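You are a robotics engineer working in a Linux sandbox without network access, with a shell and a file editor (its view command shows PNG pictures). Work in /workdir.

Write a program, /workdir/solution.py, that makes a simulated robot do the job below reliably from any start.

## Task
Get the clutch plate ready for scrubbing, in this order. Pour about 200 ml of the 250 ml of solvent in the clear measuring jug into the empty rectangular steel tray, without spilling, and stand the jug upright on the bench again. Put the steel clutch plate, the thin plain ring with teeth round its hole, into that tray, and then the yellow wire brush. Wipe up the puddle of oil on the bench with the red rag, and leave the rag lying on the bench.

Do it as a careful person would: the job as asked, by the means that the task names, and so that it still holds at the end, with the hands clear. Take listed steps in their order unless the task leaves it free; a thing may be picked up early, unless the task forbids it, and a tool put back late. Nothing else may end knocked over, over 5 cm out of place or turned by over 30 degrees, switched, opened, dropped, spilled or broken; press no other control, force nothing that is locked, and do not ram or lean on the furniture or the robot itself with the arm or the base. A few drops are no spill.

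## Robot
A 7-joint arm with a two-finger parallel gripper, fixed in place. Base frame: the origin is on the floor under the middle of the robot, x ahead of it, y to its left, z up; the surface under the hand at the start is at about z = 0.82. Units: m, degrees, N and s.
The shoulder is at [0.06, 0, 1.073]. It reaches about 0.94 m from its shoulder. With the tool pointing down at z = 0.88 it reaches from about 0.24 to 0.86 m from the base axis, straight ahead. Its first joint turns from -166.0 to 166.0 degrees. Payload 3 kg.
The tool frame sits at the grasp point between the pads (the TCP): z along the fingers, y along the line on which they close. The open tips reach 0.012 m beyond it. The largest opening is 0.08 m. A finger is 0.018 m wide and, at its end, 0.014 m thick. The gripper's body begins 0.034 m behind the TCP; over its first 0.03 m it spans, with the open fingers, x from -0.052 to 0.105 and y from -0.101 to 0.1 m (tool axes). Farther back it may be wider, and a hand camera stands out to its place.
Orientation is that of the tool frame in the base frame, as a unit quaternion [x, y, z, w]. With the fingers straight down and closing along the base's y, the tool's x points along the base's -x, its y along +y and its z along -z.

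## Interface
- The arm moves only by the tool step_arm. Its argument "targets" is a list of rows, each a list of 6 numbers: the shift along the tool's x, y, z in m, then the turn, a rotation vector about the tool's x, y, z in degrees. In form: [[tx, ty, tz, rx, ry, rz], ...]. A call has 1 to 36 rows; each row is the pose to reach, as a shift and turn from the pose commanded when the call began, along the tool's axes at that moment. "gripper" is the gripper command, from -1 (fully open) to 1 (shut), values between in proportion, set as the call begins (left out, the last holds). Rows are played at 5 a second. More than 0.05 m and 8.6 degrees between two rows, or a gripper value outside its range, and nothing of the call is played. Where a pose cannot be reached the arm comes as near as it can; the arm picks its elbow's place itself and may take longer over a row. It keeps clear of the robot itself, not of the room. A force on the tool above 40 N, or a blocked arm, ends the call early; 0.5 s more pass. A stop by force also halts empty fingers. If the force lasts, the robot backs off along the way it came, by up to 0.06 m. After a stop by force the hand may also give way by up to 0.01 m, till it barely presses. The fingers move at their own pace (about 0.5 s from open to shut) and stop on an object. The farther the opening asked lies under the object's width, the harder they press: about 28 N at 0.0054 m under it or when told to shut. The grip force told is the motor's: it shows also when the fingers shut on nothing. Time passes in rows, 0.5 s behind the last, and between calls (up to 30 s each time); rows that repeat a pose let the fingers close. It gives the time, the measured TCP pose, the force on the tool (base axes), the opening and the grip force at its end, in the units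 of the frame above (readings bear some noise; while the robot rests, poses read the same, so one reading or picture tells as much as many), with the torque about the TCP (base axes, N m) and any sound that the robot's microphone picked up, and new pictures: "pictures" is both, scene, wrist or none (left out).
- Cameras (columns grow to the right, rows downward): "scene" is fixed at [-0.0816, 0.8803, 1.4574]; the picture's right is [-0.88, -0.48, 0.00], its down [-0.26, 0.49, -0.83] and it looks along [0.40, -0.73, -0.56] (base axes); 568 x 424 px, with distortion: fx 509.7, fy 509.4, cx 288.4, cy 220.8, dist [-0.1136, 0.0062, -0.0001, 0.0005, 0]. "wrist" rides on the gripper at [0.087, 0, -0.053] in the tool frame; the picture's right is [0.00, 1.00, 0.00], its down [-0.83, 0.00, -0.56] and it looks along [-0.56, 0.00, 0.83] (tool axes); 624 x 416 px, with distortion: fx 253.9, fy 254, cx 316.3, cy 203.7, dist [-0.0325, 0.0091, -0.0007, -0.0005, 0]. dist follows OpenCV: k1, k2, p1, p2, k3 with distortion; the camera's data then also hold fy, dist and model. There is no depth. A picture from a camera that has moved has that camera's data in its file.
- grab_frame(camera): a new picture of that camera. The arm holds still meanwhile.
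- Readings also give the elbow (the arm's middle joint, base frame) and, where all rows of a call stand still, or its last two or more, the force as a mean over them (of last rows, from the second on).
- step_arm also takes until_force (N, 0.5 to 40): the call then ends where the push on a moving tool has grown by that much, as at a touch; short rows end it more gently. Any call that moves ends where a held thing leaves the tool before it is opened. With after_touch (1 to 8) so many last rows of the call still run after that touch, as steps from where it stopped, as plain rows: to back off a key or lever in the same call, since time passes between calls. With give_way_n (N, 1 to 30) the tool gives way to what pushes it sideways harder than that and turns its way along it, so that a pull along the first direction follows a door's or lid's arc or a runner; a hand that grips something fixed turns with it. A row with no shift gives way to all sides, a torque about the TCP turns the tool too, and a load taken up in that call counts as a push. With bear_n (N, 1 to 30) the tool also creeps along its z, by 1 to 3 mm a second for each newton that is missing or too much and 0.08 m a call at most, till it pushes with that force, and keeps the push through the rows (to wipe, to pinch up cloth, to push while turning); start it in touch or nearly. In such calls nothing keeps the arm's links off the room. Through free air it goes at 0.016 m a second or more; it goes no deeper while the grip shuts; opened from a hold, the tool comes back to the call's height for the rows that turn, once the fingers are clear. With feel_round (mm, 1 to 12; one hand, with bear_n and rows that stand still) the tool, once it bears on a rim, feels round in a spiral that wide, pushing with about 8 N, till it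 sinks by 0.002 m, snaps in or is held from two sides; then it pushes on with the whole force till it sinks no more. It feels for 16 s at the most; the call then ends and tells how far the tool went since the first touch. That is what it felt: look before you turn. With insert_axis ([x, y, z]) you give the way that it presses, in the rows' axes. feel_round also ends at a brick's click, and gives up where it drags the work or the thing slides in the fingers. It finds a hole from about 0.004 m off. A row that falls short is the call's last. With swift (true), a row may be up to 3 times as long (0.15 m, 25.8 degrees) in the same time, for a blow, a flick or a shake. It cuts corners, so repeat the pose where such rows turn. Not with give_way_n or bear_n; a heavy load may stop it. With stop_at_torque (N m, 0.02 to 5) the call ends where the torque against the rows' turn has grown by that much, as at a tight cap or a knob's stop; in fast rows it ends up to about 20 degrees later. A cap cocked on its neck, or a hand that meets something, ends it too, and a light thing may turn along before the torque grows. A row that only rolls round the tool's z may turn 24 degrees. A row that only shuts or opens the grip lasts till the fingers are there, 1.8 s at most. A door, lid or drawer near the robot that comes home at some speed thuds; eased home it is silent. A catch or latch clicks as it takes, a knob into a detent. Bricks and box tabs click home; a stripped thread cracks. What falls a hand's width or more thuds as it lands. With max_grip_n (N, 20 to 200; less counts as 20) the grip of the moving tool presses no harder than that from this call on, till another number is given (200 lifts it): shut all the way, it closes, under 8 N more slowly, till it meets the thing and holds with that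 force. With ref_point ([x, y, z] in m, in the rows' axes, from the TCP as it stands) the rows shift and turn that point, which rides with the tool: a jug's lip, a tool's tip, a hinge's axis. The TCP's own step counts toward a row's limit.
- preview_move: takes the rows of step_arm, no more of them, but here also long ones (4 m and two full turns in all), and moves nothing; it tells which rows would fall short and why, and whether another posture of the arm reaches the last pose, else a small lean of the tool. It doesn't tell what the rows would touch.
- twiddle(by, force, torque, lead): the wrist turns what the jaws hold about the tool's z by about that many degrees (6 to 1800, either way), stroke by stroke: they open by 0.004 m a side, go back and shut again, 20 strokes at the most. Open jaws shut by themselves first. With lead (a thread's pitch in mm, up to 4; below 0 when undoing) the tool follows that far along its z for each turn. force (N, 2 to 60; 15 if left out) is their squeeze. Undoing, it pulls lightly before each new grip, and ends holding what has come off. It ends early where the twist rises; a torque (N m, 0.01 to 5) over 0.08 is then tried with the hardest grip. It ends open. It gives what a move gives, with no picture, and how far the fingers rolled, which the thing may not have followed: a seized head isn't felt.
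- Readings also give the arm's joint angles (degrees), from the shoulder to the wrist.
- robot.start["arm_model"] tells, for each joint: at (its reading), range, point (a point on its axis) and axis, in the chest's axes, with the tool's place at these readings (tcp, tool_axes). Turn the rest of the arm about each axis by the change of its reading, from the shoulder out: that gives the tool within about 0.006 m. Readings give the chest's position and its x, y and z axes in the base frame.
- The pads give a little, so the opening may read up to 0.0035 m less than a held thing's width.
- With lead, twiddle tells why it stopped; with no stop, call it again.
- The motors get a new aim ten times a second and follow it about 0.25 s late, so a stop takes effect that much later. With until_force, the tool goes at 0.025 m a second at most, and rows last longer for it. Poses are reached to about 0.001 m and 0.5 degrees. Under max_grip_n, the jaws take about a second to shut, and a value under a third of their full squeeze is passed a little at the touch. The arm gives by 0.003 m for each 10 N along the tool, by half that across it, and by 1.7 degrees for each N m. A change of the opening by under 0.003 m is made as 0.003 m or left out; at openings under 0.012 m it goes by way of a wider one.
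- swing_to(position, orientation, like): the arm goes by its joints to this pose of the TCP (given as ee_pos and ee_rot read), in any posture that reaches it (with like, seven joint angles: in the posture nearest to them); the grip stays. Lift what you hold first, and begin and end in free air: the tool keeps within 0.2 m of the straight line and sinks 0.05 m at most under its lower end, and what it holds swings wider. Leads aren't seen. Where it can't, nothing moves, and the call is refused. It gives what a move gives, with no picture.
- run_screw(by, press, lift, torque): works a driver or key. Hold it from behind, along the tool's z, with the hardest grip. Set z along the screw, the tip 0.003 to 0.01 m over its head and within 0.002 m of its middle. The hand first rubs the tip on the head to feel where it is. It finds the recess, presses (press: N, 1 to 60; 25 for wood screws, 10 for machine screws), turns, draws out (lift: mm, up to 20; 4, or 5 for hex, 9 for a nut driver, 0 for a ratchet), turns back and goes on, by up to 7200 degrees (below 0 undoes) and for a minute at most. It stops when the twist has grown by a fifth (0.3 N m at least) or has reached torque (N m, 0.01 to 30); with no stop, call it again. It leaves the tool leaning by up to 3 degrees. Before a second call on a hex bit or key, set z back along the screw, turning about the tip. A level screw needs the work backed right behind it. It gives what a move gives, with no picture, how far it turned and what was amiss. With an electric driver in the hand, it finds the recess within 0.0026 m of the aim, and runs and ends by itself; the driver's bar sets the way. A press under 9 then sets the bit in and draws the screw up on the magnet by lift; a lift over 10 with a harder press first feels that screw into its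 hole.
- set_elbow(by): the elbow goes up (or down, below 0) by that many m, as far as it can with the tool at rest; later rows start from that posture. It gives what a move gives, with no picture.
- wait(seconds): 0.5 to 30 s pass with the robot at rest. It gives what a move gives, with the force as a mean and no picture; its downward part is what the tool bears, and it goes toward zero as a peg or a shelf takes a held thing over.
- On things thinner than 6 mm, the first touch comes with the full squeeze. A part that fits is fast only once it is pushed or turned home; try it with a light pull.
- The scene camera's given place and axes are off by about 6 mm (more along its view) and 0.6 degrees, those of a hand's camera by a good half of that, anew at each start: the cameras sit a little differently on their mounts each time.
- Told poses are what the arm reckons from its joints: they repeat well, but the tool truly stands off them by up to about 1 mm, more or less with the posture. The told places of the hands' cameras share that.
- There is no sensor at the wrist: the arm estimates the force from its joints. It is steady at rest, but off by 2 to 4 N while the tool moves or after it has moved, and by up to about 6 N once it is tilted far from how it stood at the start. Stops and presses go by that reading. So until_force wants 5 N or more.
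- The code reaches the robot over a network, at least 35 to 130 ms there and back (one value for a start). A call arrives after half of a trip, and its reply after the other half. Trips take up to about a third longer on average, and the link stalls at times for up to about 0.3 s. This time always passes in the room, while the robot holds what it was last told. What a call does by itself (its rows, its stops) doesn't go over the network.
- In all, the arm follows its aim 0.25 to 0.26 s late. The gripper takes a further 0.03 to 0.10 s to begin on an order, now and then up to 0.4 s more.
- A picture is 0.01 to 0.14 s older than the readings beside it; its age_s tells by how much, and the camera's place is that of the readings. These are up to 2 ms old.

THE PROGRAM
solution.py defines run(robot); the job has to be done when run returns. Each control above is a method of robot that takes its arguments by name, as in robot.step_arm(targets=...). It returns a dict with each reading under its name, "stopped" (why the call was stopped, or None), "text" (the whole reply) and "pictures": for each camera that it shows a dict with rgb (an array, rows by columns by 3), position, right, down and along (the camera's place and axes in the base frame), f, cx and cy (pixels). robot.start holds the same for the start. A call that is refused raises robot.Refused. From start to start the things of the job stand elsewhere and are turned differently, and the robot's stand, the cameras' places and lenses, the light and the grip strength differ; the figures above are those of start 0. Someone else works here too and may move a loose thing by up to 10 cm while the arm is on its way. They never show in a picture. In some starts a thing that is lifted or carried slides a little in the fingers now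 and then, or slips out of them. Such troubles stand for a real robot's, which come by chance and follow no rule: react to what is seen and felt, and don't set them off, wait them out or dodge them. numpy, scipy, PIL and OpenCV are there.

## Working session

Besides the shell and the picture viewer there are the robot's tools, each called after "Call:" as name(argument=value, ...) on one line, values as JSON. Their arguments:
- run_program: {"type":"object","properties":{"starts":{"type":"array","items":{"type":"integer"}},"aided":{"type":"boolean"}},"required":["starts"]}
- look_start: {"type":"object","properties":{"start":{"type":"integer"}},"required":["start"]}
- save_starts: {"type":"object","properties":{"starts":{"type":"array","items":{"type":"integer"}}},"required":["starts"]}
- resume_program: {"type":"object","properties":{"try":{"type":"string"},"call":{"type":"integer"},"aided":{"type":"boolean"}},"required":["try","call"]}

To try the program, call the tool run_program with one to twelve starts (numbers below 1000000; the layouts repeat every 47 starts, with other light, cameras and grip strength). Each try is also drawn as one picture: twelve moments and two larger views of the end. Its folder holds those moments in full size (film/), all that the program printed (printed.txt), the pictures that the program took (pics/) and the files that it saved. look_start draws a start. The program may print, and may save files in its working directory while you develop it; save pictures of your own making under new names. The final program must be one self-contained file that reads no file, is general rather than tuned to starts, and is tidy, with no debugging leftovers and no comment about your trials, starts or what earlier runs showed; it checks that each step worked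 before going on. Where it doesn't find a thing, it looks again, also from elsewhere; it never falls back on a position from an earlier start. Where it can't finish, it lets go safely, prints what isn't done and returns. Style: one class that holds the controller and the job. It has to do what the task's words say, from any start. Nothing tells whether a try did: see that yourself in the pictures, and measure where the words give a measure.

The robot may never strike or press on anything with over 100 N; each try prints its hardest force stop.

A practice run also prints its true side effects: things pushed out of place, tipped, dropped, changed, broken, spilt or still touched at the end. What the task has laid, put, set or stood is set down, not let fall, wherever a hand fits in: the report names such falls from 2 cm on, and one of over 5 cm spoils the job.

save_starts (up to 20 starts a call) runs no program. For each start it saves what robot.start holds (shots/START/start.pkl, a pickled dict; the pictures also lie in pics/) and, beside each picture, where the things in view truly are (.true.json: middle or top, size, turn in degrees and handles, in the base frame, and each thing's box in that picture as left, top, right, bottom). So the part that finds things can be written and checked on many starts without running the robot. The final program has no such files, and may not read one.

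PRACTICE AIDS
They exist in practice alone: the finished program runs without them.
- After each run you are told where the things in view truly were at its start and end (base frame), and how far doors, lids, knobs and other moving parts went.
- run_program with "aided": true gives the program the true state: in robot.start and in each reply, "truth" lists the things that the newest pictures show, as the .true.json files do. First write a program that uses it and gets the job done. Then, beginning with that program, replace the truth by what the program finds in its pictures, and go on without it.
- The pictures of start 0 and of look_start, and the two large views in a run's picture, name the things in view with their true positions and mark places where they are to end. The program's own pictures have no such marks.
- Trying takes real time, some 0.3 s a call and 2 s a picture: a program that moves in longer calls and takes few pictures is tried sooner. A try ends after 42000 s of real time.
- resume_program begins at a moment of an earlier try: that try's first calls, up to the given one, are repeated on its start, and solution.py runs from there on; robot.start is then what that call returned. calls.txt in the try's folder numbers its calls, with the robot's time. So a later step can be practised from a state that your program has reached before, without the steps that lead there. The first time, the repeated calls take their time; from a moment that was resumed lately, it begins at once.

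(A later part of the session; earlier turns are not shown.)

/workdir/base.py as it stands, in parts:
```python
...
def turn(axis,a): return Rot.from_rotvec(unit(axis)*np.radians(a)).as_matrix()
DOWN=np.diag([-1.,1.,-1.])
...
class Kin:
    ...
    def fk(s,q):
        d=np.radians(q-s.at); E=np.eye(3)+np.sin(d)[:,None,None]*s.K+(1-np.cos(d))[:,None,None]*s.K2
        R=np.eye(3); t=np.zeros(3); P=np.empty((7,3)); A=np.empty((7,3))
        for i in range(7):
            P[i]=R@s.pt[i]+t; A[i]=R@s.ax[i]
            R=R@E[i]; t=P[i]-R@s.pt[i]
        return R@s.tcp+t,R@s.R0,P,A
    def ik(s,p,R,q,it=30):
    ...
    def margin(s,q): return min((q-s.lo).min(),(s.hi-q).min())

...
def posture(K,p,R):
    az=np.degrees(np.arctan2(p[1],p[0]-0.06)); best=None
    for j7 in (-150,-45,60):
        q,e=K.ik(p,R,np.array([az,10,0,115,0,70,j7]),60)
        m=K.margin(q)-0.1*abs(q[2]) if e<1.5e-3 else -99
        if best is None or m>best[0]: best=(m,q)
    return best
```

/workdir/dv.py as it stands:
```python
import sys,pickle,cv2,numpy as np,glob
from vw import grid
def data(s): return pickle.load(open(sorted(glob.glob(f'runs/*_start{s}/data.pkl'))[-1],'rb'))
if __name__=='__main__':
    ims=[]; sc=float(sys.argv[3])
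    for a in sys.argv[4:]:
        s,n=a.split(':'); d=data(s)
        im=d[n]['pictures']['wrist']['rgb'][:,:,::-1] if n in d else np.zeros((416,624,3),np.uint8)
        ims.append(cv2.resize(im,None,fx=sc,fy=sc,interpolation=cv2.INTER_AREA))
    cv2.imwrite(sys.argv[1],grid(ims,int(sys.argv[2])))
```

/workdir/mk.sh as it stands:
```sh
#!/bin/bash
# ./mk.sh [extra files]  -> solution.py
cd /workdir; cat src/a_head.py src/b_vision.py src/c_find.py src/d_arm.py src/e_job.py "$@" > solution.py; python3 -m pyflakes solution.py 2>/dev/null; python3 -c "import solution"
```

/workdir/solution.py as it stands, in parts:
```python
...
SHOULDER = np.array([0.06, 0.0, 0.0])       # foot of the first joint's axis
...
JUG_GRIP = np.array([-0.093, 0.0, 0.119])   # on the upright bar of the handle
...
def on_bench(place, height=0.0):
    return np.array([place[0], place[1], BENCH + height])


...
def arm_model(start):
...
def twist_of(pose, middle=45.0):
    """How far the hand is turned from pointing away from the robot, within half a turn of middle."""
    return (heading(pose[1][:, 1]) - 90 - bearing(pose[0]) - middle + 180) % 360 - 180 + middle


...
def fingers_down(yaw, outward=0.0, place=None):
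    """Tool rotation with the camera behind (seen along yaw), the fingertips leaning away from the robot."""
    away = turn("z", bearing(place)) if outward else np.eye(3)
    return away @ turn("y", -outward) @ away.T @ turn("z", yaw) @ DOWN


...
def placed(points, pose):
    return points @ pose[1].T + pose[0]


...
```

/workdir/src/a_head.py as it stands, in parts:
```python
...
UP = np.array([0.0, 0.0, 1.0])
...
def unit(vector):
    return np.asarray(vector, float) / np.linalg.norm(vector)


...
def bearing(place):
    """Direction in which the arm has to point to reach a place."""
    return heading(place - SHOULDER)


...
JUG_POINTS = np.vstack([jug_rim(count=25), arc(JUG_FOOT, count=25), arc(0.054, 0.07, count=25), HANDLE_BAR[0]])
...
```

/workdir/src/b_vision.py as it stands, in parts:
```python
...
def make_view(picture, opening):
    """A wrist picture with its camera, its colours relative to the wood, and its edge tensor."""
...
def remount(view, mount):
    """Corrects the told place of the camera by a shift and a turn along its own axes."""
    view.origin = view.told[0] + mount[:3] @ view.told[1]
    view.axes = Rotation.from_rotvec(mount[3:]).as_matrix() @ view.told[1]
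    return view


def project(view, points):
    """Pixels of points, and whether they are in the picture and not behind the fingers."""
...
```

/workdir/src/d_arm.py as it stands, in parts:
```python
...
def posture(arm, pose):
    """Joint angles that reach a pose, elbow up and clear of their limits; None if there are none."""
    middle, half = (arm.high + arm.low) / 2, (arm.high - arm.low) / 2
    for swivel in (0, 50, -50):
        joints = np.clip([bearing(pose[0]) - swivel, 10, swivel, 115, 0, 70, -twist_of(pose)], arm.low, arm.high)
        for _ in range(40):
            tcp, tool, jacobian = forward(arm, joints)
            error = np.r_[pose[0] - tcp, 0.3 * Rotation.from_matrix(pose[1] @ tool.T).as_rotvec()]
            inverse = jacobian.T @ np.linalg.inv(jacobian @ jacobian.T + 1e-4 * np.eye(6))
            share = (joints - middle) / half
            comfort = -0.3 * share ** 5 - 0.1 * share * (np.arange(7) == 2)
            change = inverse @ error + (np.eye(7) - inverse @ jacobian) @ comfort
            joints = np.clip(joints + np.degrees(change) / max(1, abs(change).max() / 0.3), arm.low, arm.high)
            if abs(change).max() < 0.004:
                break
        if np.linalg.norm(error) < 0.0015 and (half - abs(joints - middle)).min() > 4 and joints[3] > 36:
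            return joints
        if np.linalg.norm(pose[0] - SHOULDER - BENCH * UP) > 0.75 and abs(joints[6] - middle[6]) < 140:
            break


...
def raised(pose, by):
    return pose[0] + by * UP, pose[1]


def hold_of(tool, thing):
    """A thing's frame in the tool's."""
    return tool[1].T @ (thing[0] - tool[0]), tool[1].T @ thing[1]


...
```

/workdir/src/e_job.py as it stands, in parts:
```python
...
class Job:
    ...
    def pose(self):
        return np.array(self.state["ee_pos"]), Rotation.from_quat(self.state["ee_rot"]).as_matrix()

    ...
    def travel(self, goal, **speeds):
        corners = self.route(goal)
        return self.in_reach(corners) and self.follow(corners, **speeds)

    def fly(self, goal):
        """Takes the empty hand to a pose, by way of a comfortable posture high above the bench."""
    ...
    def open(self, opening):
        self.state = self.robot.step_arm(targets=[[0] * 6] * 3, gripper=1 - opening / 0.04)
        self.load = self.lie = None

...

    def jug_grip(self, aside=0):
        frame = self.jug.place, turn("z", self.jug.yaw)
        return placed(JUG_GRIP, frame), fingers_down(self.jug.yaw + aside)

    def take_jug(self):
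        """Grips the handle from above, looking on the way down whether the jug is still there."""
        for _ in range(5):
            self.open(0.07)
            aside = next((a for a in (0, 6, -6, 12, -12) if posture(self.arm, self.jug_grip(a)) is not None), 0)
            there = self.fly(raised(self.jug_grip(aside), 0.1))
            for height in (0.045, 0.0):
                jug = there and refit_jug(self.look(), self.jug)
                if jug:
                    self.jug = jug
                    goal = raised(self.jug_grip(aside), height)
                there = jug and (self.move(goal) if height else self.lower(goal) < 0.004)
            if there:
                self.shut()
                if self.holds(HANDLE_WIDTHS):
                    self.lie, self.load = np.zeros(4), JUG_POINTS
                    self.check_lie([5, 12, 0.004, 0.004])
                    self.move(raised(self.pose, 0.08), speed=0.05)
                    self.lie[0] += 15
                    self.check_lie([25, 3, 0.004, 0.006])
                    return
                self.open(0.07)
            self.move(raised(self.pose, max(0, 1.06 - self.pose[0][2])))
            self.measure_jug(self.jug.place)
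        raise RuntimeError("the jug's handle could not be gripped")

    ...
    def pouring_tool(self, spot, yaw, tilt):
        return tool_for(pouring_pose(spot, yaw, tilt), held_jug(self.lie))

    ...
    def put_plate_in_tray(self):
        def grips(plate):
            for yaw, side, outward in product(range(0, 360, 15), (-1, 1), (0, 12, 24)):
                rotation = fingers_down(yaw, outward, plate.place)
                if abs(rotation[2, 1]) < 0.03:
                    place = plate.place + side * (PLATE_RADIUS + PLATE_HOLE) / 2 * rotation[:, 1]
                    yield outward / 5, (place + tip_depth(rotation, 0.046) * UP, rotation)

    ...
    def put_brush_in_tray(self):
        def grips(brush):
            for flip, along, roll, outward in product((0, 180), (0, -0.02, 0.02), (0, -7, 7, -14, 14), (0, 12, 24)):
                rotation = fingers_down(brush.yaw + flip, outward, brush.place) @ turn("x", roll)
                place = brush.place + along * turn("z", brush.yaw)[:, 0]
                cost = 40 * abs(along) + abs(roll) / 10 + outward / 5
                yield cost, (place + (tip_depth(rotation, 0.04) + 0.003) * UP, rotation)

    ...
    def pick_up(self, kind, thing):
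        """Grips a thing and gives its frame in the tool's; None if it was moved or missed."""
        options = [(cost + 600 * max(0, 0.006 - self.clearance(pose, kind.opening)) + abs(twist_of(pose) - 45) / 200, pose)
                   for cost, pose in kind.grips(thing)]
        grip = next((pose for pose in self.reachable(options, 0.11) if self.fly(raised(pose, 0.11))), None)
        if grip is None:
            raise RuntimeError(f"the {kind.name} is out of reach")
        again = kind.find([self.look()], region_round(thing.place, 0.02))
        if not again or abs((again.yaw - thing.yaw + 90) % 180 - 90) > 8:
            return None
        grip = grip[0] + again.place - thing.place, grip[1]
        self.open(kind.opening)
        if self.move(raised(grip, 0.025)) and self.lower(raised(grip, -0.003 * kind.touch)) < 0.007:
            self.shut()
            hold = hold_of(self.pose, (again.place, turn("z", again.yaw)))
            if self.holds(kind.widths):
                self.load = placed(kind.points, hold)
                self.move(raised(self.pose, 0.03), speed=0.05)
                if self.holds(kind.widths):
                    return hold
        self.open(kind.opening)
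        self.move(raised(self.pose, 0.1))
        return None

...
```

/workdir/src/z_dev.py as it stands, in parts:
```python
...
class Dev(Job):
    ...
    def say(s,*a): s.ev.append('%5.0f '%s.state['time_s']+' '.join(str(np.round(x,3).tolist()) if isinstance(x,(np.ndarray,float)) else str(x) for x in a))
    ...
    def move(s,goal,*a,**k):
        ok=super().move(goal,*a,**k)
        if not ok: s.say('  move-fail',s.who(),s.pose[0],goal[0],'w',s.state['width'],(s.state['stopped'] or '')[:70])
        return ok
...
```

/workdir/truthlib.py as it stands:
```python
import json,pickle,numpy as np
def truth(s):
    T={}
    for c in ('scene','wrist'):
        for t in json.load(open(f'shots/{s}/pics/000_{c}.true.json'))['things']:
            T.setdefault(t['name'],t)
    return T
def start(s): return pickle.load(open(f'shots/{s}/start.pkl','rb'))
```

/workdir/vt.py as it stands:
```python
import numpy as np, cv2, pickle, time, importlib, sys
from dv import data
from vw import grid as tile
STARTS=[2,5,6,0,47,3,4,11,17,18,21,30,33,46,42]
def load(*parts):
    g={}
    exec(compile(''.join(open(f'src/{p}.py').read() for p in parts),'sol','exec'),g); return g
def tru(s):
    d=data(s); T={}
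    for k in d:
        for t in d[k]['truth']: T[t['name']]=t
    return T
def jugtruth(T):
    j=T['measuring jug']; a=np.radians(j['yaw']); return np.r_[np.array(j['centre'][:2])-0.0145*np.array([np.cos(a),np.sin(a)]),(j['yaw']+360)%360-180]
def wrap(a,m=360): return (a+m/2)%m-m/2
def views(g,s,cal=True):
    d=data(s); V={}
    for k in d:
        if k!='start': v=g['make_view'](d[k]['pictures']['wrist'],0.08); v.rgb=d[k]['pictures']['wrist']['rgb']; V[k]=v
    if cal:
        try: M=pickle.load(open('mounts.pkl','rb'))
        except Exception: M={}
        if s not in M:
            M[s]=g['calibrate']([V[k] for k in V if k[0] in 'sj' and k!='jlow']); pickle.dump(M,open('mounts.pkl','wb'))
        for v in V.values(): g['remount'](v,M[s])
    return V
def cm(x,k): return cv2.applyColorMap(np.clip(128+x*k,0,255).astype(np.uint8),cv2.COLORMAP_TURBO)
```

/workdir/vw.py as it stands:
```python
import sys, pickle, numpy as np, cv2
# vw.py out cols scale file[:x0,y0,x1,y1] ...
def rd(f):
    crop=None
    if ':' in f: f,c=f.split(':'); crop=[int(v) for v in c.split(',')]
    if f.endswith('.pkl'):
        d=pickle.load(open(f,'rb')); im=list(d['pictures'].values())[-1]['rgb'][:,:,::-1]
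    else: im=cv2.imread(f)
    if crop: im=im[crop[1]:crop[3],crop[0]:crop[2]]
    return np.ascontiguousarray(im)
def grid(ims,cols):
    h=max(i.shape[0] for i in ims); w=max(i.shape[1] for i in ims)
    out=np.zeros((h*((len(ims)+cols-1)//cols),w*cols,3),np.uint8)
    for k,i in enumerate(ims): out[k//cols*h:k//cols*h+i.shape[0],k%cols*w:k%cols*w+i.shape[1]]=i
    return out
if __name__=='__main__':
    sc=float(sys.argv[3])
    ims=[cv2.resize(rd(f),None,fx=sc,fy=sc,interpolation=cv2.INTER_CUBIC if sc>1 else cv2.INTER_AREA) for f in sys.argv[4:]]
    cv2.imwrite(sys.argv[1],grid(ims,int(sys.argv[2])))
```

```bash
cd /workdir && python3 - <<'E'
import sys,time; sys.path.insert(0,'/workdir')
from solution import *
import base
from truthlib import start
np.set_printoptions(precision=1,suppress=True,linewidth=200)
st=start(0); arm=arm_model(st); K=base.Kin(st)
for r in (.26,.3,.33,.35,.38,.42):
  for z in (.84,.94,1.08):
    p=np.array([r,0,z]); q,e=K.ik(p,DOWN,[0,10,0,115,0,70,0],80); q2,e2=K.ik(p,DOWN,[-90,-10,90,115,0,70,0],80); print(r,z,q,round(e*1000,1),'|',q2,round(e2*1000,1))
E
```

```text
0.26 0.84 [  0.  -99.    0.1 174.    0.1  79.5  -0. ] 324.1 | [-29.  -66.6  86.  174.   89.2  66.6 -38.1] 156.2
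0.26 0.94 [ -0.4 -80.4   0.9 174.    1.   70.1  -0.6] 176.7 | [-12.2 -80.1  28.2 174.   29.2  72.4 -16.5] 157.6
0.26 1.08 [ -0.  -73.1   0.  168.9   0.   84.2  -0. ] 0.1 | [-17.1 -74.8  13.2 168.5  12.7  86.1 -14.4] 0.1
0.3 0.84 [ -0.7 -25.    1.5 174.    2.   19.   -1.2] 143.5 | [-39.8 -29.6  65.  174.   64.3  29.8 -39.1] 66.6
0.3 0.94 [ -0.6 -52.9   0.9 174.    0.9  50.8  -0.6] 92.9 | [-31.7 -62.1  46.1 174.   45.7  62.9 -30.8] 53.3
0.3 1.08 [ -0.  -62.1   0.  165.2   0.   76.9  -0. ] 0.1 | [-24.8 -65.9  20.4 164.4  18.8  80.6 -19.4] 0.1
0.33 0.84 [ -0.4 -14.1   0.6 174.    0.6  14.8  -0.4] 63.5 | [-38.5 -17.5  54.3 174.   45.8  20.  -29.6] 26.8
0.33 0.94 [ -0.4 -41.    0.6 174.    0.6  44.2  -0.4] 33.1 | [-33.8 -50.3  44.7 174.   41.6  54.5 -28.9] 3.0
0.33 1.08 [ -0.  -54.4   0.  161.9   0.   72.5  -0. ] 0.1 | [-28.8 -59.5  24.4 161.   21.4  77.1 -20.9] 0.1
0.35 0.84 [ -0.3 -10.    0.4 174.    0.3  14.5  -0.2] 18.7 | [-43.7 -14.1  56.4 173.4  39.5  18.6 -26.2] 0.1
0.35 0.94 [ -0.  -35.3   0.  173.5   0.   41.8  -0. ] 0.1 | [-35.2 -44.   44.3 171.3  38.9  50.6 -27.3] 0.1
0.35 1.08 [ -0.  -49.6   0.  159.6   0.   70.   -0. ] 0.0 | [-30.4 -55.   26.1 158.6  22.   74.7 -20.8] 0.0
0.38 0.84 [ -0.   -5.6  -0.  170.3   0.   15.3  -0. ] 0.1 | [-21.8  -6.1  24.6 170.2   9.5  15.6  -6.5] 0.1
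0.38 0.94 [ -0.  -28.1   0.  168.5   0.   39.6  -0. ] 0.1 | [-39.5 -37.   46.5 166.5  36.6  47.2 -26.1] 0.1
0.38 1.08 [ -0.  -42.7   0.  155.7   0.   67.   -0. ] 0.0 | [-29.2 -47.3  25.7 154.9  19.8  70.5 -17.9] 0.0
0.42 0.84 [  0.   -0.4  -0.  163.3   0.   17.2  -0. ] 0.1 | [-17.9  -0.5  18.  163.3   0.5  17.2  -0.4] 0.1
0.42 0.94 [ -0.  -19.9   0.  161.8   0.   38.1  -0. ] 0.1 | [-22.4 -21.5  24.8 161.5  14.1  39.1 -10.2] 0.0
0.42 1.08 [ -0.  -34.2   0.  150.1   0.   64.1  -0. ] 0.0 | [-22.9 -36.6  20.7 149.8  13.4  65.6 -11.6] 0.0
```

```bash
cd /workdir && python3 - <<'E'
import sys,time; sys.path.insert(0,'/workdir')
from solution import *
import base
from truthlib import start,truth
from vt import jugtruth
np.set_printoptions(precision=0,suppress=True,linewidth=200)
st=start(0); arm=arm_model(st); K=base.Kin(st)
L=[];B=[]
for s in range(47):
    T=truth(s)
    if 'measuring jug' in T:
        j=jugtruth(T); p=placed(JUG_GRIP,(on_bench(j),turn('z',j[2]))); pose=(p,fingers_down(j[2])); L.append((round(np.hypot(*(p-SHOULDER)[:2]),3),s,round(twist_of(pose)),posture(arm,pose) is not None))
    if 'yellow wire brush' in T:
        b=T['yellow wire brush']; B.append((round(np.hypot(b['centre'][0]-.06,b['centre'][1]),3),s))
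print([(float(a),b,c,d) for a,b,c,d in sorted(L)[:14]],len(L)); print([(float(a),b) for a,b in sorted(B)[:10]],len(B))
rng=np.random.default_rng(0)
for r,z in ((.2,.94),(.24,.94),(.27,.94),(.24,.835),(.28,.835)):
    p=np.array([r+.06,0,z]); S=[]
    for k in range(60):
        q,e=K.ik(p,DOWN,K.lo+(K.hi-K.lo)*rng.uniform(.15,.85,7),80)
        if e<1e-3: S.append((K.margin(q),q,K.fk(q)[2][3]))
    S.sort(key=lambda x:-x[0]); print(r,z,len(S))
    seen=[]
    for m,q,el in S:
        if all(abs(q-o).max()>40 for o in seen) and len(seen)<5: seen.append(q); print('   %.0f'%m,q,'elbow',el*1000)
E
```

```text
[(0.273, 30, -87, False), (0.293, 9, 23, False), (0.299, 27, -49, False), (0.338, 11, -114, True), (0.341, 21, -12, True), (0.344, 31, 68, True), (0.352, 33, -114, True), (0.36, 6, -77, True), (0.363, 24, -42, True), (0.364, 14, -37, True), (0.367, 43, 57, True), (0.37, 19, -122, True), (0.377, 28, -76, True), (0.379, 41, -134, True)] 47
[(0.283, 25), (0.287, 12), (0.293, 0), (0.297, 31), (0.298, 16), (0.305, 14), (0.306, 6), (0.309, 20), (0.315, 43), (0.321, 37)] 47
0.2 0.94 0
0.24 0.94 0
0.27 0.94 20
   3 [ 124.   80. -112.  171.   67.   83.  -47.] elbow [ -46.  296. 1160.]
   3 [-125.   77.  113.  171.  -66.   81.   46.] elbow [ -50. -291. 1173.]
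   1 [-44. -60.  56. 173.  53.  64. -37.] elbow [ -71.  223. 1272.]
   1 [ 42. -57. -54. 173. -51.  62.  36.] elbow [ -73. -211. 1283.]
0.24 0.835 1
   9 [ -63.   17.   76.  158.  135.  -24. -126.] elbow [ 182.  -65. 1369.]
0.28 0.835 27
   5 [116.  57. -88. 169.  85.  57. -52.] elbow [  19.  276. 1243.]
   4 [-116.   56.   88.  170.  -85.   57.   52.] elbow [  20. -274. 1246.]
   4 [-64. -40.  88. 170.  76.  42. -49.] elbow [  45.  217. 1317.]
   4 [ 64. -39. -87. 170. -76.  40.  49.] elbow [  47. -211. 1321.]
```

```bash
cd /workdir && python3 - <<'E'
p='src/d_arm.py'; s=open(p).read()
s=s.replace('''        if np.linalg.norm(error) < 0.0015 and (half - abs(joints - middle)).min() > 4 and joints[3] > 36:
            return joints
''','''        spare = half - abs(joints - middle) - [4, 4, 4, 1.5, 4, 4, 4]
        if np.linalg.norm(error) < 0.0015 and spare.min() > 0 and joints[3] > 36:
            return joints
''').replace("comfort = -0.3 * share ** 5 - 0.1 * share * (np.arange(7) == 2)","comfort = -0.3 * share ** 5 * [1, 1, 1, 0.2, 1, 1, 1] - 0.1 * share * [0, 0, 1, 0, 0, 0, 0]")
open(p,'w').write(s)
p='src/e_job.py'; s=open(p).read()
s=s.replace('''    def jug_grip(self, aside=0):
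        frame = self.jug.place, turn("z", self.jug.yaw)
        return placed(JUG_GRIP, frame), fingers_down(self.jug.yaw + aside)
''','''    def jug_grip(self, aside=0, outward=0):
        place = placed(JUG_GRIP, (self.jug.place, turn("z", self.jug.yaw)))
        return place, fingers_down(self.jug.yaw + aside, outward, place)
''').replace('''            aside = next((a for a in (0, 6, -6, 12, -12) if posture(self.arm, self.jug_grip(a)) is not None), 0)
            there = self.fly(raised(self.jug_grip(aside), 0.1))
''','''            style = next((style for style in product((0, 6, -6), (0, -4, -8, -12, 6))
                          if posture(self.arm, self.jug_grip(*style)) is not None), (0, 0))
            there = self.fly(raised(self.jug_grip(*style), 0.1))
''').replace("raised(self.jug_grip(aside), height)","raised(self.jug_grip(*style), height)")
s=s.replace('''                    self.lie, self.load = np.zeros(4), JUG_POINTS
''','''                    self.lie = np.array([-np.degrees(np.arcsin(self.pose[1][2, 0])), 0, 0, 0])
''')
s=s.replace("product(range(0, 360, 15), (-1, 1), (0, 12, 24))","product(range(0, 360, 15), (-1, 1), (0, -8, 12, 24))").replace("yield outward / 5,","yield abs(outward) / 5,")
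s=s.replace("(0, -7, 7, -14, 14), (0, 12, 24)):","(0, -7, 7, -14, 14), (0, -5, -10, 12, 24)):").replace("abs(roll) / 10 + outward / 5","abs(roll) / 10 + abs(outward) / 5")
s=s.replace('''            hold = hold_of(self.pose, (again.place, turn("z", again.yaw)))
''','''            across = self.pose[1][:, 1]
            along = unit(np.cross(across, UP))
            hold = hold_of(self.pose, (again.place, np.c_[along, across, np.cross(along, across)]))
''')
open(p,'w').write(s)
E
./mk.sh src/z_dev.py
```

```text
(no output)
```

Call:
run_program(starts=[0], aided=true)

```text
start 0: the program ran to its end; ended at 283 s after 205 calls; force stops 0; side effects: none; picture: runs/015_start0/film.png
truly, at the start (base frame, m): measuring jug middle [0.179, 0.419, 0.892], turned -11.0 degrees; wash tray middle [0.587, 0.29, 0.847], turned 135.0 degrees; workbench top top [0.593, 0.338, 0.82], turned -45.0 degrees; steel clutch plate middle [0.653, -0.045, 0.821], turned -7.0 degrees; yellow wire brush middle [0.303, 0.163, 0.826], turned -91.0 degrees; red rag middle [0.806, 0.142, 0.823], its own corners [[0.833, -0.022, 0.821], [0.963, 0.157, 0.821], [0.778, 0.302, 0.821], [0.642, 0.122, 0.821]], 99% lying open; friction disc middle [0.38, 0.508, 0.828], turned 71.0 degrees; friction disc middle [0.378, 0.51, 0.825], turned 58.0 degrees; friction disc middle [0.377, 0.511, 0.822], turned 45.0 degrees
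truly, at the end (base frame, m): measuring jug middle [0.177, 0.394, 0.892], turned -14.0 degrees; wash tray middle [0.587, 0.29, 0.847], turned 135.0 degrees; workbench top top [0.593, 0.338, 0.82], turned -45.0 degrees; yellow wire brush middle [0.584, 0.291, 0.831], turned -44.0 degrees; red rag middle [0.767, 0.066, 0.829], its own corners [[0.71, -0.037, 0.821], [0.858, 0.079, 0.821], [0.703, 0.139, 0.821], [0.659, 0.044, 0.821]], 45% lying open; clutch hub middle [0.67, 0.416, 0.837], turned 45.0 degrees; oil dish middle [0.812, 0.359, 0.838], turned 45.0 degrees
The job is done.
```

```bash
cd /workdir && cat runs/015_start0/events.txt
```

```text
    6 look 0 pour_solvent/survey
   10 look 1 pour_solvent/survey
   14 look 2 pour_solvent/survey
   17 look 3 pour_solvent/survey
   21 look 4 pour_solvent/survey
   28 look 5 pour_solvent/measure_jug/inspect
   32 look 6 pour_solvent/measure_jug/inspect
   37 look 7 pour_solvent/measure_jug/inspect
   43 look 8 pour_solvent/locate/inspect
   54 look 9 pour_solvent/take_jug
   56 look 10 pour_solvent/take_jug
   62 shut [0.256, 0.405, 0.939] 105 w 0.022 28.0
   62 look 11 pour_solvent/take_jug/check_lie/check_lie
   62   lie [0.833, 0.0, 0.002, -0.005] tilt 0.8 true [0]
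   65 look 12 pour_solvent/take_jug/check_lie/check_lie
   65   lie [22.333, 0.333, 0.005, 0.003] tilt 22.3 true [23]
   77 look 13 pour_solvent/pour/check_lie/check_lie
   77   lie [24.167, 0.0, 0.008, 0.005] tilt 39.9 true [39]
   80 look 14 pour_solvent/pour/check_lie/check_lie
   80   lie [24.667, 0.0, 0.012, 0.007] tilt 50.3 true [49]
   86 look 15 pour_solvent/pour/check_lie/check_lie
   86   lie [25.667, 0.333, 0.009, 0.003] tilt 68.0 true [66]
   89 look 16 pour_solvent/pour/check_lie/check_lie
   89   lie [25.667, -0.333, 0.011, 0.005] tilt 73.2 true [71]
   96 look 17 pour_solvent/pour/check_lie/check_lie
   96   lie [26.0, 0.667, 0.01, 0.003] tilt 77.4 true [75]
  110 look 18 pour_solvent/stand_jug/check_lie/check_lie
  110   lie [23.667, -0.0, 0.004, -0.001] tilt 2.3 true [2]
  113   move-fail pour_solvent/stand_jug/lower [0.254, 0.374, 0.94] [0.254, 0.374, 0.937] w 0.022 stopped in row 6: the force on the tool changed by as much as was aske
  113 open [0.254, 0.374, 0.94] 103 w 0.022
  118 look 19 pour_solvent/stand_jug
  127 look 20 put_plate_in_tray/put_in_tray/locate/inspect
  132 look 21 put_plate_in_tray/put_in_tray/pick_up
  137   move-fail put_plate_in_tray/put_in_tray/pick_up/lower [0.622, -0.016, 0.832] [0.622, -0.015, 0.829] w 0.046 stopped in row 9: the force on the tool changed by as much as was aske
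  139 shut [0.622, -0.016, 0.832] 47 w 0.03 28.4
  149 open [0.547, 0.301, 0.843] 44 w 0.03
  158 look 22 put_plate_in_tray/put_in_tray/is_in_tray/inspect
  165 look 23 put_brush_in_tray/put_in_tray/locate/inspect
  172 look 24 put_brush_in_tray/put_in_tray/pick_up
  180 shut [0.302, 0.163, 0.84] 57 w 0.014 28.2
  190 open [0.583, 0.29, 0.845] 106 w 0.014
  200 look 25 put_brush_in_tray/put_in_tray/is_in_tray/inspect
  205 look 26 wipe_oil/survey
  209 look 27 wipe_oil/survey
  213 look 28 wipe_oil/survey
  216 look 29 wipe_oil/survey
  220 look 30 wipe_oil/survey
  227 look 31 wipe_oil/locate/inspect
  231 look 32 wipe_oil/locate/inspect
  237   move-fail wipe_oil/pinch_rag/lower [0.793, 0.118, 0.834] [0.792, 0.118, 0.826] w 0.08 stopped in row 7: the force on the tool changed by as much as was aske
  241 shut [0.794, 0.119, 0.833] 0 w 0.01 27.0
  250   move-fail wipe_oil/rub/drag/lower [0.58, 0.1, 0.838] [0.58, 0.1, 0.826] w 0.009 stopped in row 5: the force on the tool changed by as much as was aske
  274   move-fail wipe_oil/park_rag/drag/lower [0.78, 0.06, 0.837] [0.78, 0.06, 0.826] w 0.002 stopped in row 6: the force on the tool changed by as much as was aske
  274 open [0.78, 0.06, 0.837] 0 w 0.002
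  281 look 33 wipe_oil/inspect
```

View /workdir/runs/015_start0/film.png

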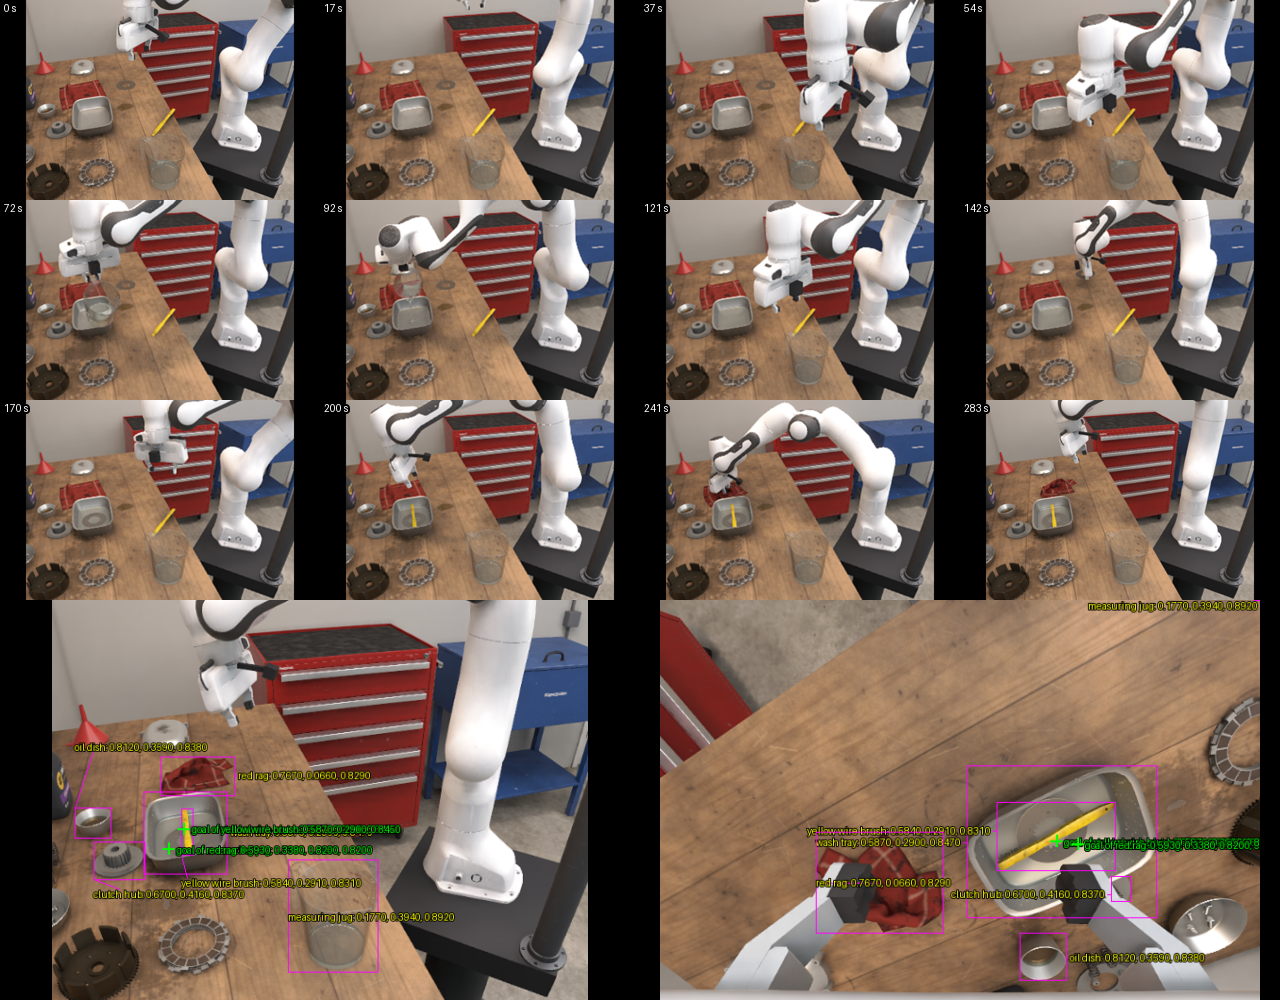

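```bash
cd /workdir && cat > lg.py <<'E'
import pickle,glob,sys,numpy as np,cv2
from vw import grid as tile
import vt
G=vt.load('a_head','b_vision','c_find','d_arm','e_job'); globals().update(G)
np.set_printoptions(precision=2,suppress=True,linewidth=200)
def log(run): return pickle.load(open(glob.glob(f'runs/{run}/log.pkl')[0],'rb'))
def view(e):
    v=remount(make_view(e['pic'],e['width']),e['mount']); v.rgb=e['pic']['rgb']; return v
def thing(e,n):
    return next((t for t in e['truth'] or [] if t['name']==n),None)
def draw(v,pts=None,crop=(0,0,624,416),k=1,boost=1):
    im=v.rgb[crop[1]:crop[3],crop[0]:crop[2],::-1].astype(np.float32)
    if boost!=1: im=(im-im.mean((0,1)))*boost+128
    im=cv2.resize(np.clip(im,0,255).astype(np.uint8),None,fx=k,fy=k,interpolation=cv2.INTER_CUBIC if k>1 else cv2.INTER_AREA)
    if pts is not None:
        for p in project(v,pts)[0]: cv2.circle(im,tuple(int(round(x)) for x in (p-crop[:2]+.5)*k-.5),1,(0,0,255),-1)
    return im
if __name__=='__main__':
    # lg.py run cols scale idx...
    L=log(sys.argv[1]); cv2.imwrite('tmp/a.png',tile([draw(view(L[int(i)]),k=float(sys.argv[3])) for i in sys.argv[4:]],int(sys.argv[2])))
E
python3 - <<'E'
from lg import *
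L=log('015_start0'); ims=[]
for i in (10,11,12,14,17,18,19):
    ims.append(draw(view(L[i]),None,(235,130,400,350),2.3,2))
ims.append(draw(view(L[22]),None,(235,130,400,350),2.3,1))
cv2.imwrite('tmp/a.png',tile(ims,4))
E
```

```text
(no output)
```

View /workdir/tmp/a.png

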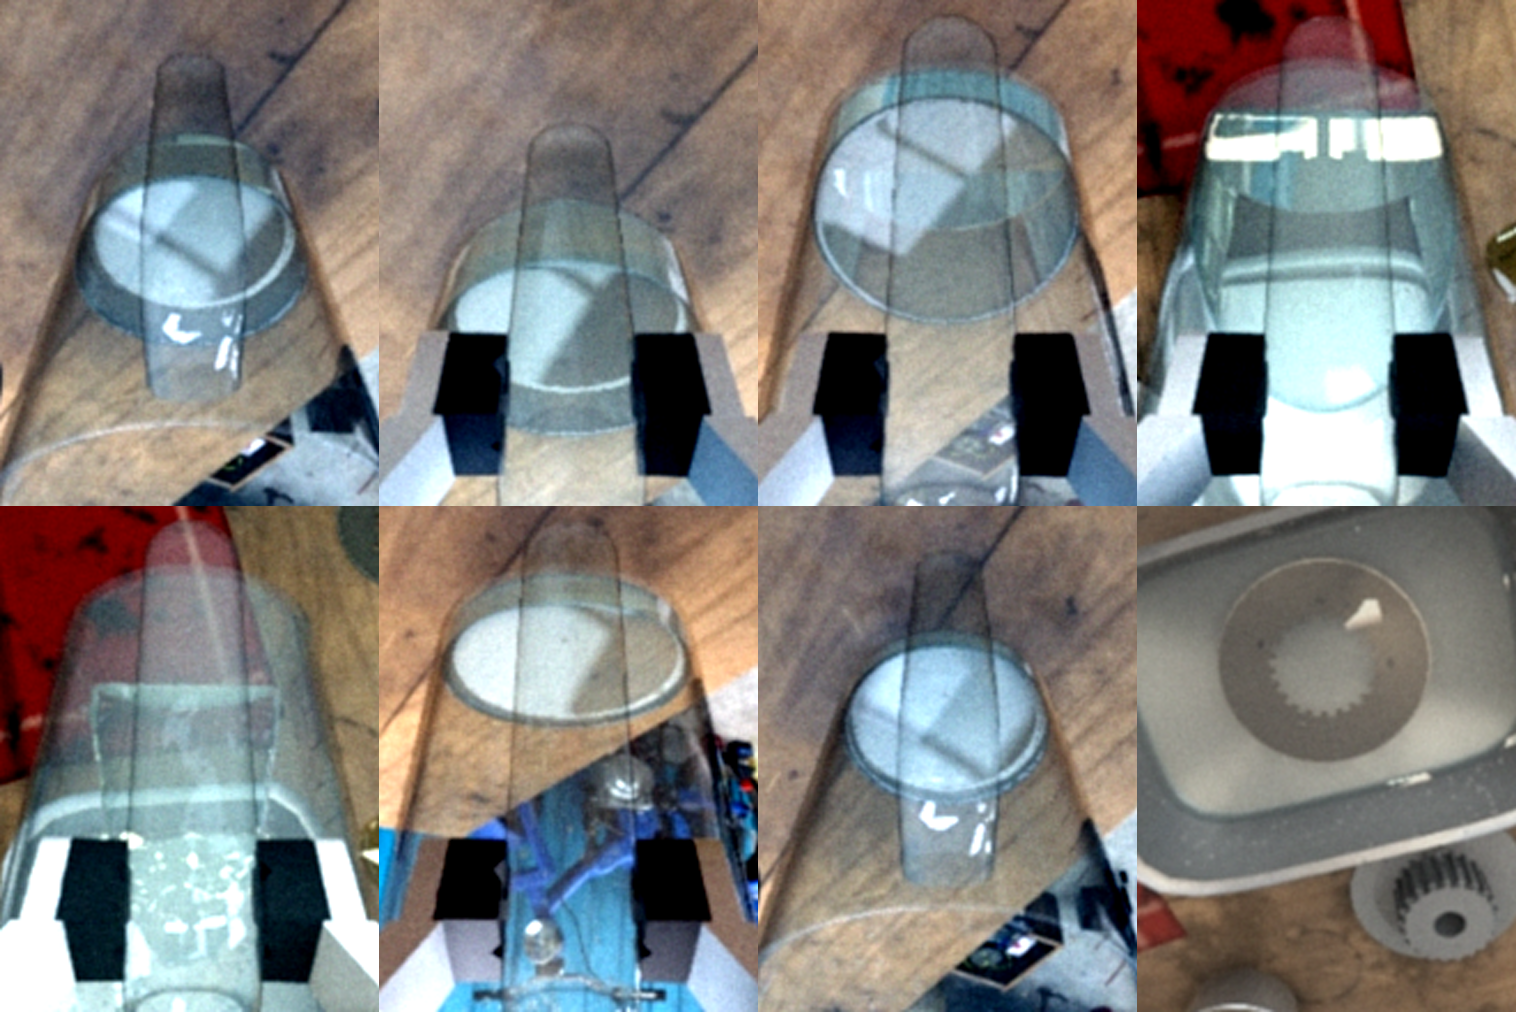

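```bash
cd /workdir && cat > src/z_dump.py <<'E'
class Dump(Dev):
    def pour(s,t):
        t=(74,76,78,80)[int(abs(s.robot.start['ee_pos'][0])*1e4)%4]; s.say('POUR',t); super().pour(t)
    def run(s):
        super().run()
        try:
            s.take_jug(); spot=on_bench(s.jug.place); yaw=bearing(spot)+100
            s.travel(s.pouring_tool(spot,yaw,40)); s.move(s.pouring_tool(spot,yaw,100),spin=15); s.robot.wait(seconds=5); s.say('dumped',s.pose[1][2,2])
        except Exception as e: print('dump failed',e)
Dev=Dump
E
./mk.sh src/z_dev.py src/z_dump.py
```

```text
(no output)
```

Call:
run_program(starts=[1,2,3,4,5,6,7,8], aided=true)

```text
start 1: the program ran to its end; ended at 393 s after 286 calls; force stops 0; side effects: jug tipped; spilled 82 ml or g; jug is still touched; something was spilt; picture: runs/016_start1/film.png
truly, at the start (base frame, m): measuring jug middle [0.349, 0.374, 0.892], turned -47.0 degrees; wash tray middle [0.658, 0.29, 0.847], turned 135.0 degrees; workbench top top [0.663, 0.338, 0.82], turned -45.0 degrees; steel clutch plate middle [0.625, -0.095, 0.821], turned -40.0 degrees; yellow wire brush middle [0.287, 0.293, 0.826], turned 142.0 degrees; red rag middle [0.877, 0.142, 0.823], its own corners [[0.904, -0.021, 0.821], [1.033, 0.157, 0.821], [0.849, 0.302, 0.821], [0.712, 0.122, 0.821]], 99% lying open
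truly, at the end (base frame, m): measuring jug middle [0.334, 0.554, 0.998], turned 166.0 degrees; wash tray middle [0.659, 0.288, 0.847], turned 135.0 degrees; workbench top top [0.663, 0.338, 0.82], turned -45.0 degrees; steel clutch plate middle [0.662, 0.291, 0.825], turned -1.0 degrees; yellow wire brush middle [0.665, 0.288, 0.831], turned 134.0 degrees; red rag middle [0.805, 0.085, 0.828], its own corners [[0.897, 0.038, 0.821], [0.763, 0.176, 0.821], [0.691, 0.102, 0.821], [0.763, -0.006, 0.821]], 43% lying open; friction disc middle [0.45, 0.508, 0.828], turned 71.0 degrees; friction disc middle [0.449, 0.51, 0.825], turned 58.0 degrees; friction disc middle [0.448, 0.511, 0.822], turned 45.0 degrees; clutch basket middle [0.554, 0.631, 0.84], turned 45.0 degrees; degreaser spray trigger middle [0.635, 0.791, 1.0], turned to -0.0 degrees (shut 0.0, open 20.0); sanding block middle [0.529, 0.84, 0.835], turned 125.0 degrees
truly, parts that move: degreaser spray trigger turns from 0 (shut) to 20 (open) degrees: -0 at the start, -0 to -0 on the way, -0 at the end; right workbench drawer slides from 0 (shut) to 545 (open) mm: 0 at the start, 0 to 0 on the way, 0 at the end
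The job is done.

start 2: the program ran to its end; ended at 340 s after 252 calls; force stops 0; side effects: jug tipped; spilled 109 ml or g; jug is still touched; something was spilt; picture: runs/016_start2/film.png
truly, at the start (base frame, m): measuring jug middle [0.477, 0.247, 0.892], turned 156.0 degrees; wash tray middle [0.67, -0.16, 0.847], turned 90.0 degrees; workbench top top [0.708, -0.13, 0.82], turned -90.0 degrees; steel clutch plate middle [0.419, -0.517, 0.821], turned 98.0 degrees; yellow wire brush middle [0.451, -0.081, 0.826], turned 114.0 degrees; red rag middle [0.72, -0.42, 0.823], its own corners [[0.624, -0.554, 0.821], [0.841, -0.52, 0.821], [0.814, -0.286, 0.821], [0.59, -0.317, 0.821]], 99% lying open
truly, at the end (base frame, m): measuring jug middle [0.531, 0.202, 0.997], turned 136.0 degrees; wash tray middle [0.67, -0.16, 0.847], turned 90.0 degrees; workbench top top [0.708, -0.13, 0.82], turned -90.0 degrees; yellow wire brush middle [0.666, -0.159, 0.831], turned -89.0 degrees; red rag middle [0.631, -0.428, 0.831], its own corners [[0.648, -0.508, 0.821], [0.702, -0.383, 0.821], [0.623, -0.334, 0.821], [0.52, -0.384, 0.821]], 33% lying open; friction disc middle [0.678, 0.141, 0.828], turned 26.0 degrees; friction disc middle [0.678, 0.143, 0.825], turned 13.0 degrees; friction disc middle [0.678, 0.145, 0.822], turned 0.0 degrees; clutch basket middle [0.838, 0.155, 0.84], turned 0.0 degrees
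truly, parts that move: degreaser spray trigger turns from 0 (shut) to 20 (open) degrees: -0 at the start, -0 to -0 on the way, -0 at the end
The job is done.

start 3: the program ran to its end; ended at 317 s after 218 calls; force stops 0; side effects: jug tipped; spilled 97 ml or g; jug is still touched; something was spilt; picture: runs/016_start3/film.png
truly, at the start (base frame, m): measuring jug middle [0.159, 0.374, 0.892], turned -4.0 degrees; wash tray middle [0.587, 0.29, 0.847], turned 135.0 degrees; workbench top top [0.593, 0.338, 0.82], turned -45.0 degrees; steel clutch plate middle [0.737, -0.115, 0.821], turned 2.0 degrees; yellow wire brush middle [0.376, 0.141, 0.826], turned 59.0 degrees; red rag middle [0.806, 0.142, 0.823], its own corners [[0.833, -0.022, 0.821], [0.963, 0.157, 0.821], [0.778, 0.302, 0.821], [0.642, 0.122, 0.821]], 99% lying open
truly, at the end (base frame, m): measuring jug middle [0.199, 0.375, 0.992], turned -179.0 degrees; wash tray middle [0.589, 0.288, 0.847], turned 135.0 degrees; workbench top top [0.593, 0.338, 0.82], turned -45.0 degrees; steel clutch plate middle [0.59, 0.286, 0.825], turned 46.0 degrees; yellow wire brush middle [0.593, 0.285, 0.831], turned 135.0 degrees; red rag middle [0.682, -0.038, 0.828], its own corners [[0.614, -0.129, 0.821], [0.792, -0.003, 0.821], [0.641, 0.036, 0.821], [0.576, -0.029, 0.821]], 41% lying open; friction disc middle [0.38, 0.508, 0.828], turned 71.0 degrees; friction disc middle [0.378, 0.51, 0.825], turned 58.0 degrees; friction disc middle [0.377, 0.511, 0.822], turned 45.0 degrees
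The job is done.

start 4: the program ran to its end; ended at 327 s after 235 calls; force stops 0; side effects: jug tipped; spilled 72 ml or g; jug is still touched; something was spilt; picture: runs/016_start4/film.png
truly, at the start (base frame, m): measuring jug middle [0.078, 0.507, 0.892], turned 145.0 degrees; wash tray middle [0.516, 0.431, 0.847], turned 135.0 degrees; workbench top top [0.522, 0.479, 0.82], turned -45.0 degrees; steel clutch plate middle [0.629, 0.043, 0.821], turned -178.0 degrees; yellow wire brush middle [0.29, 0.332, 0.826], turned 132.0 degrees; red rag middle [0.735, 0.283, 0.823], its own corners [[0.762, 0.12, 0.821], [0.892, 0.298, 0.821], [0.707, 0.444, 0.821], [0.571, 0.264, 0.821]], 99% lying open; friction disc middle [0.309, 0.65, 0.828], turned 71.0 degrees; friction disc middle [0.308, 0.651, 0.825], turned 58.0 degrees; friction disc middle [0.306, 0.653, 0.822], turned 45.0 degrees
truly, at the end (base frame, m): measuring jug middle [0.147, 0.509, 0.995], turned -174.0 degrees; wash tray middle [0.517, 0.43, 0.847], turned 135.0 degrees; workbench top top [0.522, 0.479, 0.82], turned -45.0 degrees; steel clutch plate middle [0.519, 0.429, 0.825], turned -148.0 degrees; yellow wire brush middle [0.521, 0.428, 0.831], turned 135.0 degrees; red rag middle [0.666, 0.196, 0.831], its own corners [[0.615, 0.107, 0.821], [0.736, 0.17, 0.821], [0.604, 0.278, 0.821], [0.557, 0.164, 0.821]], 38% lying open; friction disc middle [0.309, 0.65, 0.828], turned 71.0 degrees; friction disc middle [0.308, 0.651, 0.825], turned 58.0 degrees; friction disc middle [0.306, 0.653, 0.822], turned 45.0 degrees
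truly, parts that move: degreaser spray trigger turns from 0 (shut) to 20 (open) degrees: -0 at the start, -0 to -0 on the way, -0 at the end; right workbench drawer slides from 0 (shut) to 545 (open) mm: 0 at the start, 0 to 0 on the way, 0 at the end
The job is done.

start 5: the program ran to its end; ended at 347 s after 273 calls; force stops 0; side effects: none; picture: runs/016_start5/film.png
truly, at the start (base frame, m): measuring jug middle [0.365, 0.367, 0.892], turned -8.0 degrees; wash tray middle [0.799, 0.29, 0.847], turned 135.0 degrees; workbench top top [0.805, 0.338, 0.82], turned -45.0 degrees; steel clutch plate middle [0.837, 0.018, 0.821], turned -61.0 degrees; yellow wire brush middle [0.572, 0.112, 0.826], turned -175.0 degrees; red rag middle [1.018, 0.142, 0.823], its own corners [[1.045, -0.022, 0.821], [1.175, 0.157, 0.821], [0.99, 0.302, 0.821], [0.854, 0.122, 0.821]], 99% lying open
truly, at the end (base frame, m): measuring jug middle [0.382, 0.352, 0.892], turned -40.0 degrees; wash tray middle [0.799, 0.29, 0.847], turned 135.0 degrees; workbench top top [0.805, 0.338, 0.82], turned -45.0 degrees; yellow wire brush middle [0.797, 0.293, 0.831], turned -45.0 degrees; red rag middle [1.018, 0.142, 0.823], its own corners [[1.045, -0.022, 0.821], [1.175, 0.157, 0.821], [0.99, 0.302, 0.821], [0.854, 0.122, 0.821]], 99% lying open; friction disc middle [0.592, 0.508, 0.828], turned 71.0 degrees; friction disc middle [0.591, 0.51, 0.825], turned 58.0 degrees; friction disc middle [0.589, 0.511, 0.822], turned 45.0 degrees
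Not done: wipe up the oil (no pose to look from).
dump failed the jug's handle could not be gripped

start 6: the program ran to its end; ended at 311 s after 217 calls; force stops 0; side effects: jug tipped; spilled 117 ml or g; jug is still touched; something was spilt; picture: runs/016_start6/film.png
truly, at the start (base frame, m): measuring jug middle [0.39, 0.198, 0.892], turned 145.0 degrees; wash tray middle [0.573, -0.167, 0.847], turned -3.0 degrees; workbench top top [0.658, -0.23, 0.82], turned -90.0 degrees; steel clutch plate middle [0.427, -0.487, 0.821], turned 36.0 degrees; yellow wire brush middle [0.293, -0.199, 0.826], turned -94.0 degrees; red rag middle [0.67, -0.52, 0.823], its own corners [[0.574, -0.654, 0.821], [0.791, -0.62, 0.821], [0.764, -0.386, 0.821], [0.54, -0.417, 0.821]], 99% lying open
truly, at the end (base frame, m): measuring jug middle [0.446, 0.144, 0.997], turned 132.0 degrees; wash tray middle [0.573, -0.167, 0.847], turned -3.0 degrees; workbench top top [0.658, -0.23, 0.82], turned -90.0 degrees; yellow wire brush middle [0.576, -0.167, 0.831], turned 176.0 degrees; red rag middle [0.56, -0.524, 0.829], its own corners [[0.471, -0.536, 0.821], [0.67, -0.525, 0.821], [0.498, -0.43, 0.821], [0.494, -0.582, 0.821]], 41% lying open; friction disc middle [0.628, 0.041, 0.828], turned 26.0 degrees; friction disc middle [0.628, 0.043, 0.825], turned 13.0 degrees; friction disc middle [0.628, 0.045, 0.822], turned 0.0 degrees
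truly, parts that move: degreaser spray trigger turns from 0 (shut) to 20 (open) degrees: -0 at the start, -0 to -0 on the way, -0 at the end
The job is done.

start 7: the program ran to its end; ended at 403 s after 298 calls; force stops 0; side effects: jug tipped; spilled 44 ml or g; jug is still touched; steel plate was dropped, not set down; something was spilt; steel clutch plate was let fall 7 cm into its place; picture: runs/016_start7/film.png
truly, at the start (base frame, m): measuring jug middle [0.157, 0.427, 0.892], turned -155.0 degrees; wash tray middle [0.622, 0.325, 0.847], turned 135.0 degrees; workbench top top [0.628, 0.373, 0.82], turned -45.0 degrees; steel clutch plate middle [0.595, 0.012, 0.821], turned 124.0 degrees; yellow wire brush middle [0.386, 0.182, 0.826], turned -159.0 degrees; red rag middle [0.842, 0.177, 0.823], its own corners [[0.868, 0.014, 0.821], [0.998, 0.192, 0.821], [0.813, 0.338, 0.821], [0.677, 0.157, 0.821]], 99% lying open
truly, at the end (base frame, m): measuring jug middle [0.261, 0.417, 0.992], turned 175.0 degrees; wash tray middle [0.622, 0.325, 0.847], turned 135.0 degrees; workbench top top [0.628, 0.373, 0.82], turned -45.0 degrees; yellow wire brush middle [0.625, 0.325, 0.836], turned -45.0 degrees; red rag middle [0.718, -0.041, 0.83], its own corners [[0.614, -0.101, 0.821], [0.799, -0.093, 0.821], [0.762, 0.078, 0.821], [0.63, 0.032, 0.821]], 49% lying open; friction disc middle [0.415, 0.544, 0.828], turned 71.0 degrees; friction disc middle [0.414, 0.545, 0.825], turned 58.0 degrees; friction disc middle [0.412, 0.547, 0.822], turned 45.0 degrees
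The job is done.

start 8: the program ran to its end; ended at 295 s after 220 calls; force stops 0; side effects: none; picture: runs/016_start8/film.png
truly, at the start (base frame, m): measuring jug middle [0.232, 0.356, 0.892], turned 75.0 degrees; wash tray middle [0.622, 0.325, 0.847], turned 135.0 degrees; workbench top top [0.628, 0.373, 0.82], turned -45.0 degrees; steel clutch plate middle [0.598, -0.062, 0.821], turned 142.0 degrees; yellow wire brush middle [0.393, 0.146, 0.826], turned 149.0 degrees; red rag middle [0.842, 0.177, 0.823], its own corners [[0.868, 0.014, 0.821], [0.998, 0.192, 0.821], [0.813, 0.338, 0.821], [0.677, 0.157, 0.821]], 99% lying open; friction disc middle [0.415, 0.544, 0.828], turned 71.0 degrees; friction disc middle [0.414, 0.545, 0.825], turned 58.0 degrees; friction disc middle [0.412, 0.547, 0.822], turned 45.0 degrees
truly, at the end (base frame, m): measuring jug middle [0.281, 0.338, 0.895], turned -27.0 degrees; wash tray middle [0.624, 0.323, 0.847], turned 135.0 degrees; workbench top top [0.628, 0.373, 0.82], turned -45.0 degrees; yellow wire brush middle [0.627, 0.32, 0.831], turned 135.0 degrees; red rag middle [0.746, 0.022, 0.829], its own corners [[0.678, -0.051, 0.827], [0.821, -0.033, 0.821], [0.757, 0.143, 0.821], [0.623, 0.056, 0.821]], 48% lying open; friction disc middle [0.415, 0.544, 0.828], turned 71.0 degrees; friction disc middle [0.414, 0.545, 0.825], turned 58.0 degrees; friction disc middle [0.412, 0.547, 0.822], turned 45.0 degrees; clutch basket middle [0.518, 0.667, 0.84], turned 45.0 degrees; clutch hub middle [0.706, 0.451, 0.837], turned 45.0 degrees
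The job is done.
dump failed the jug has slipped out of the fingers
```

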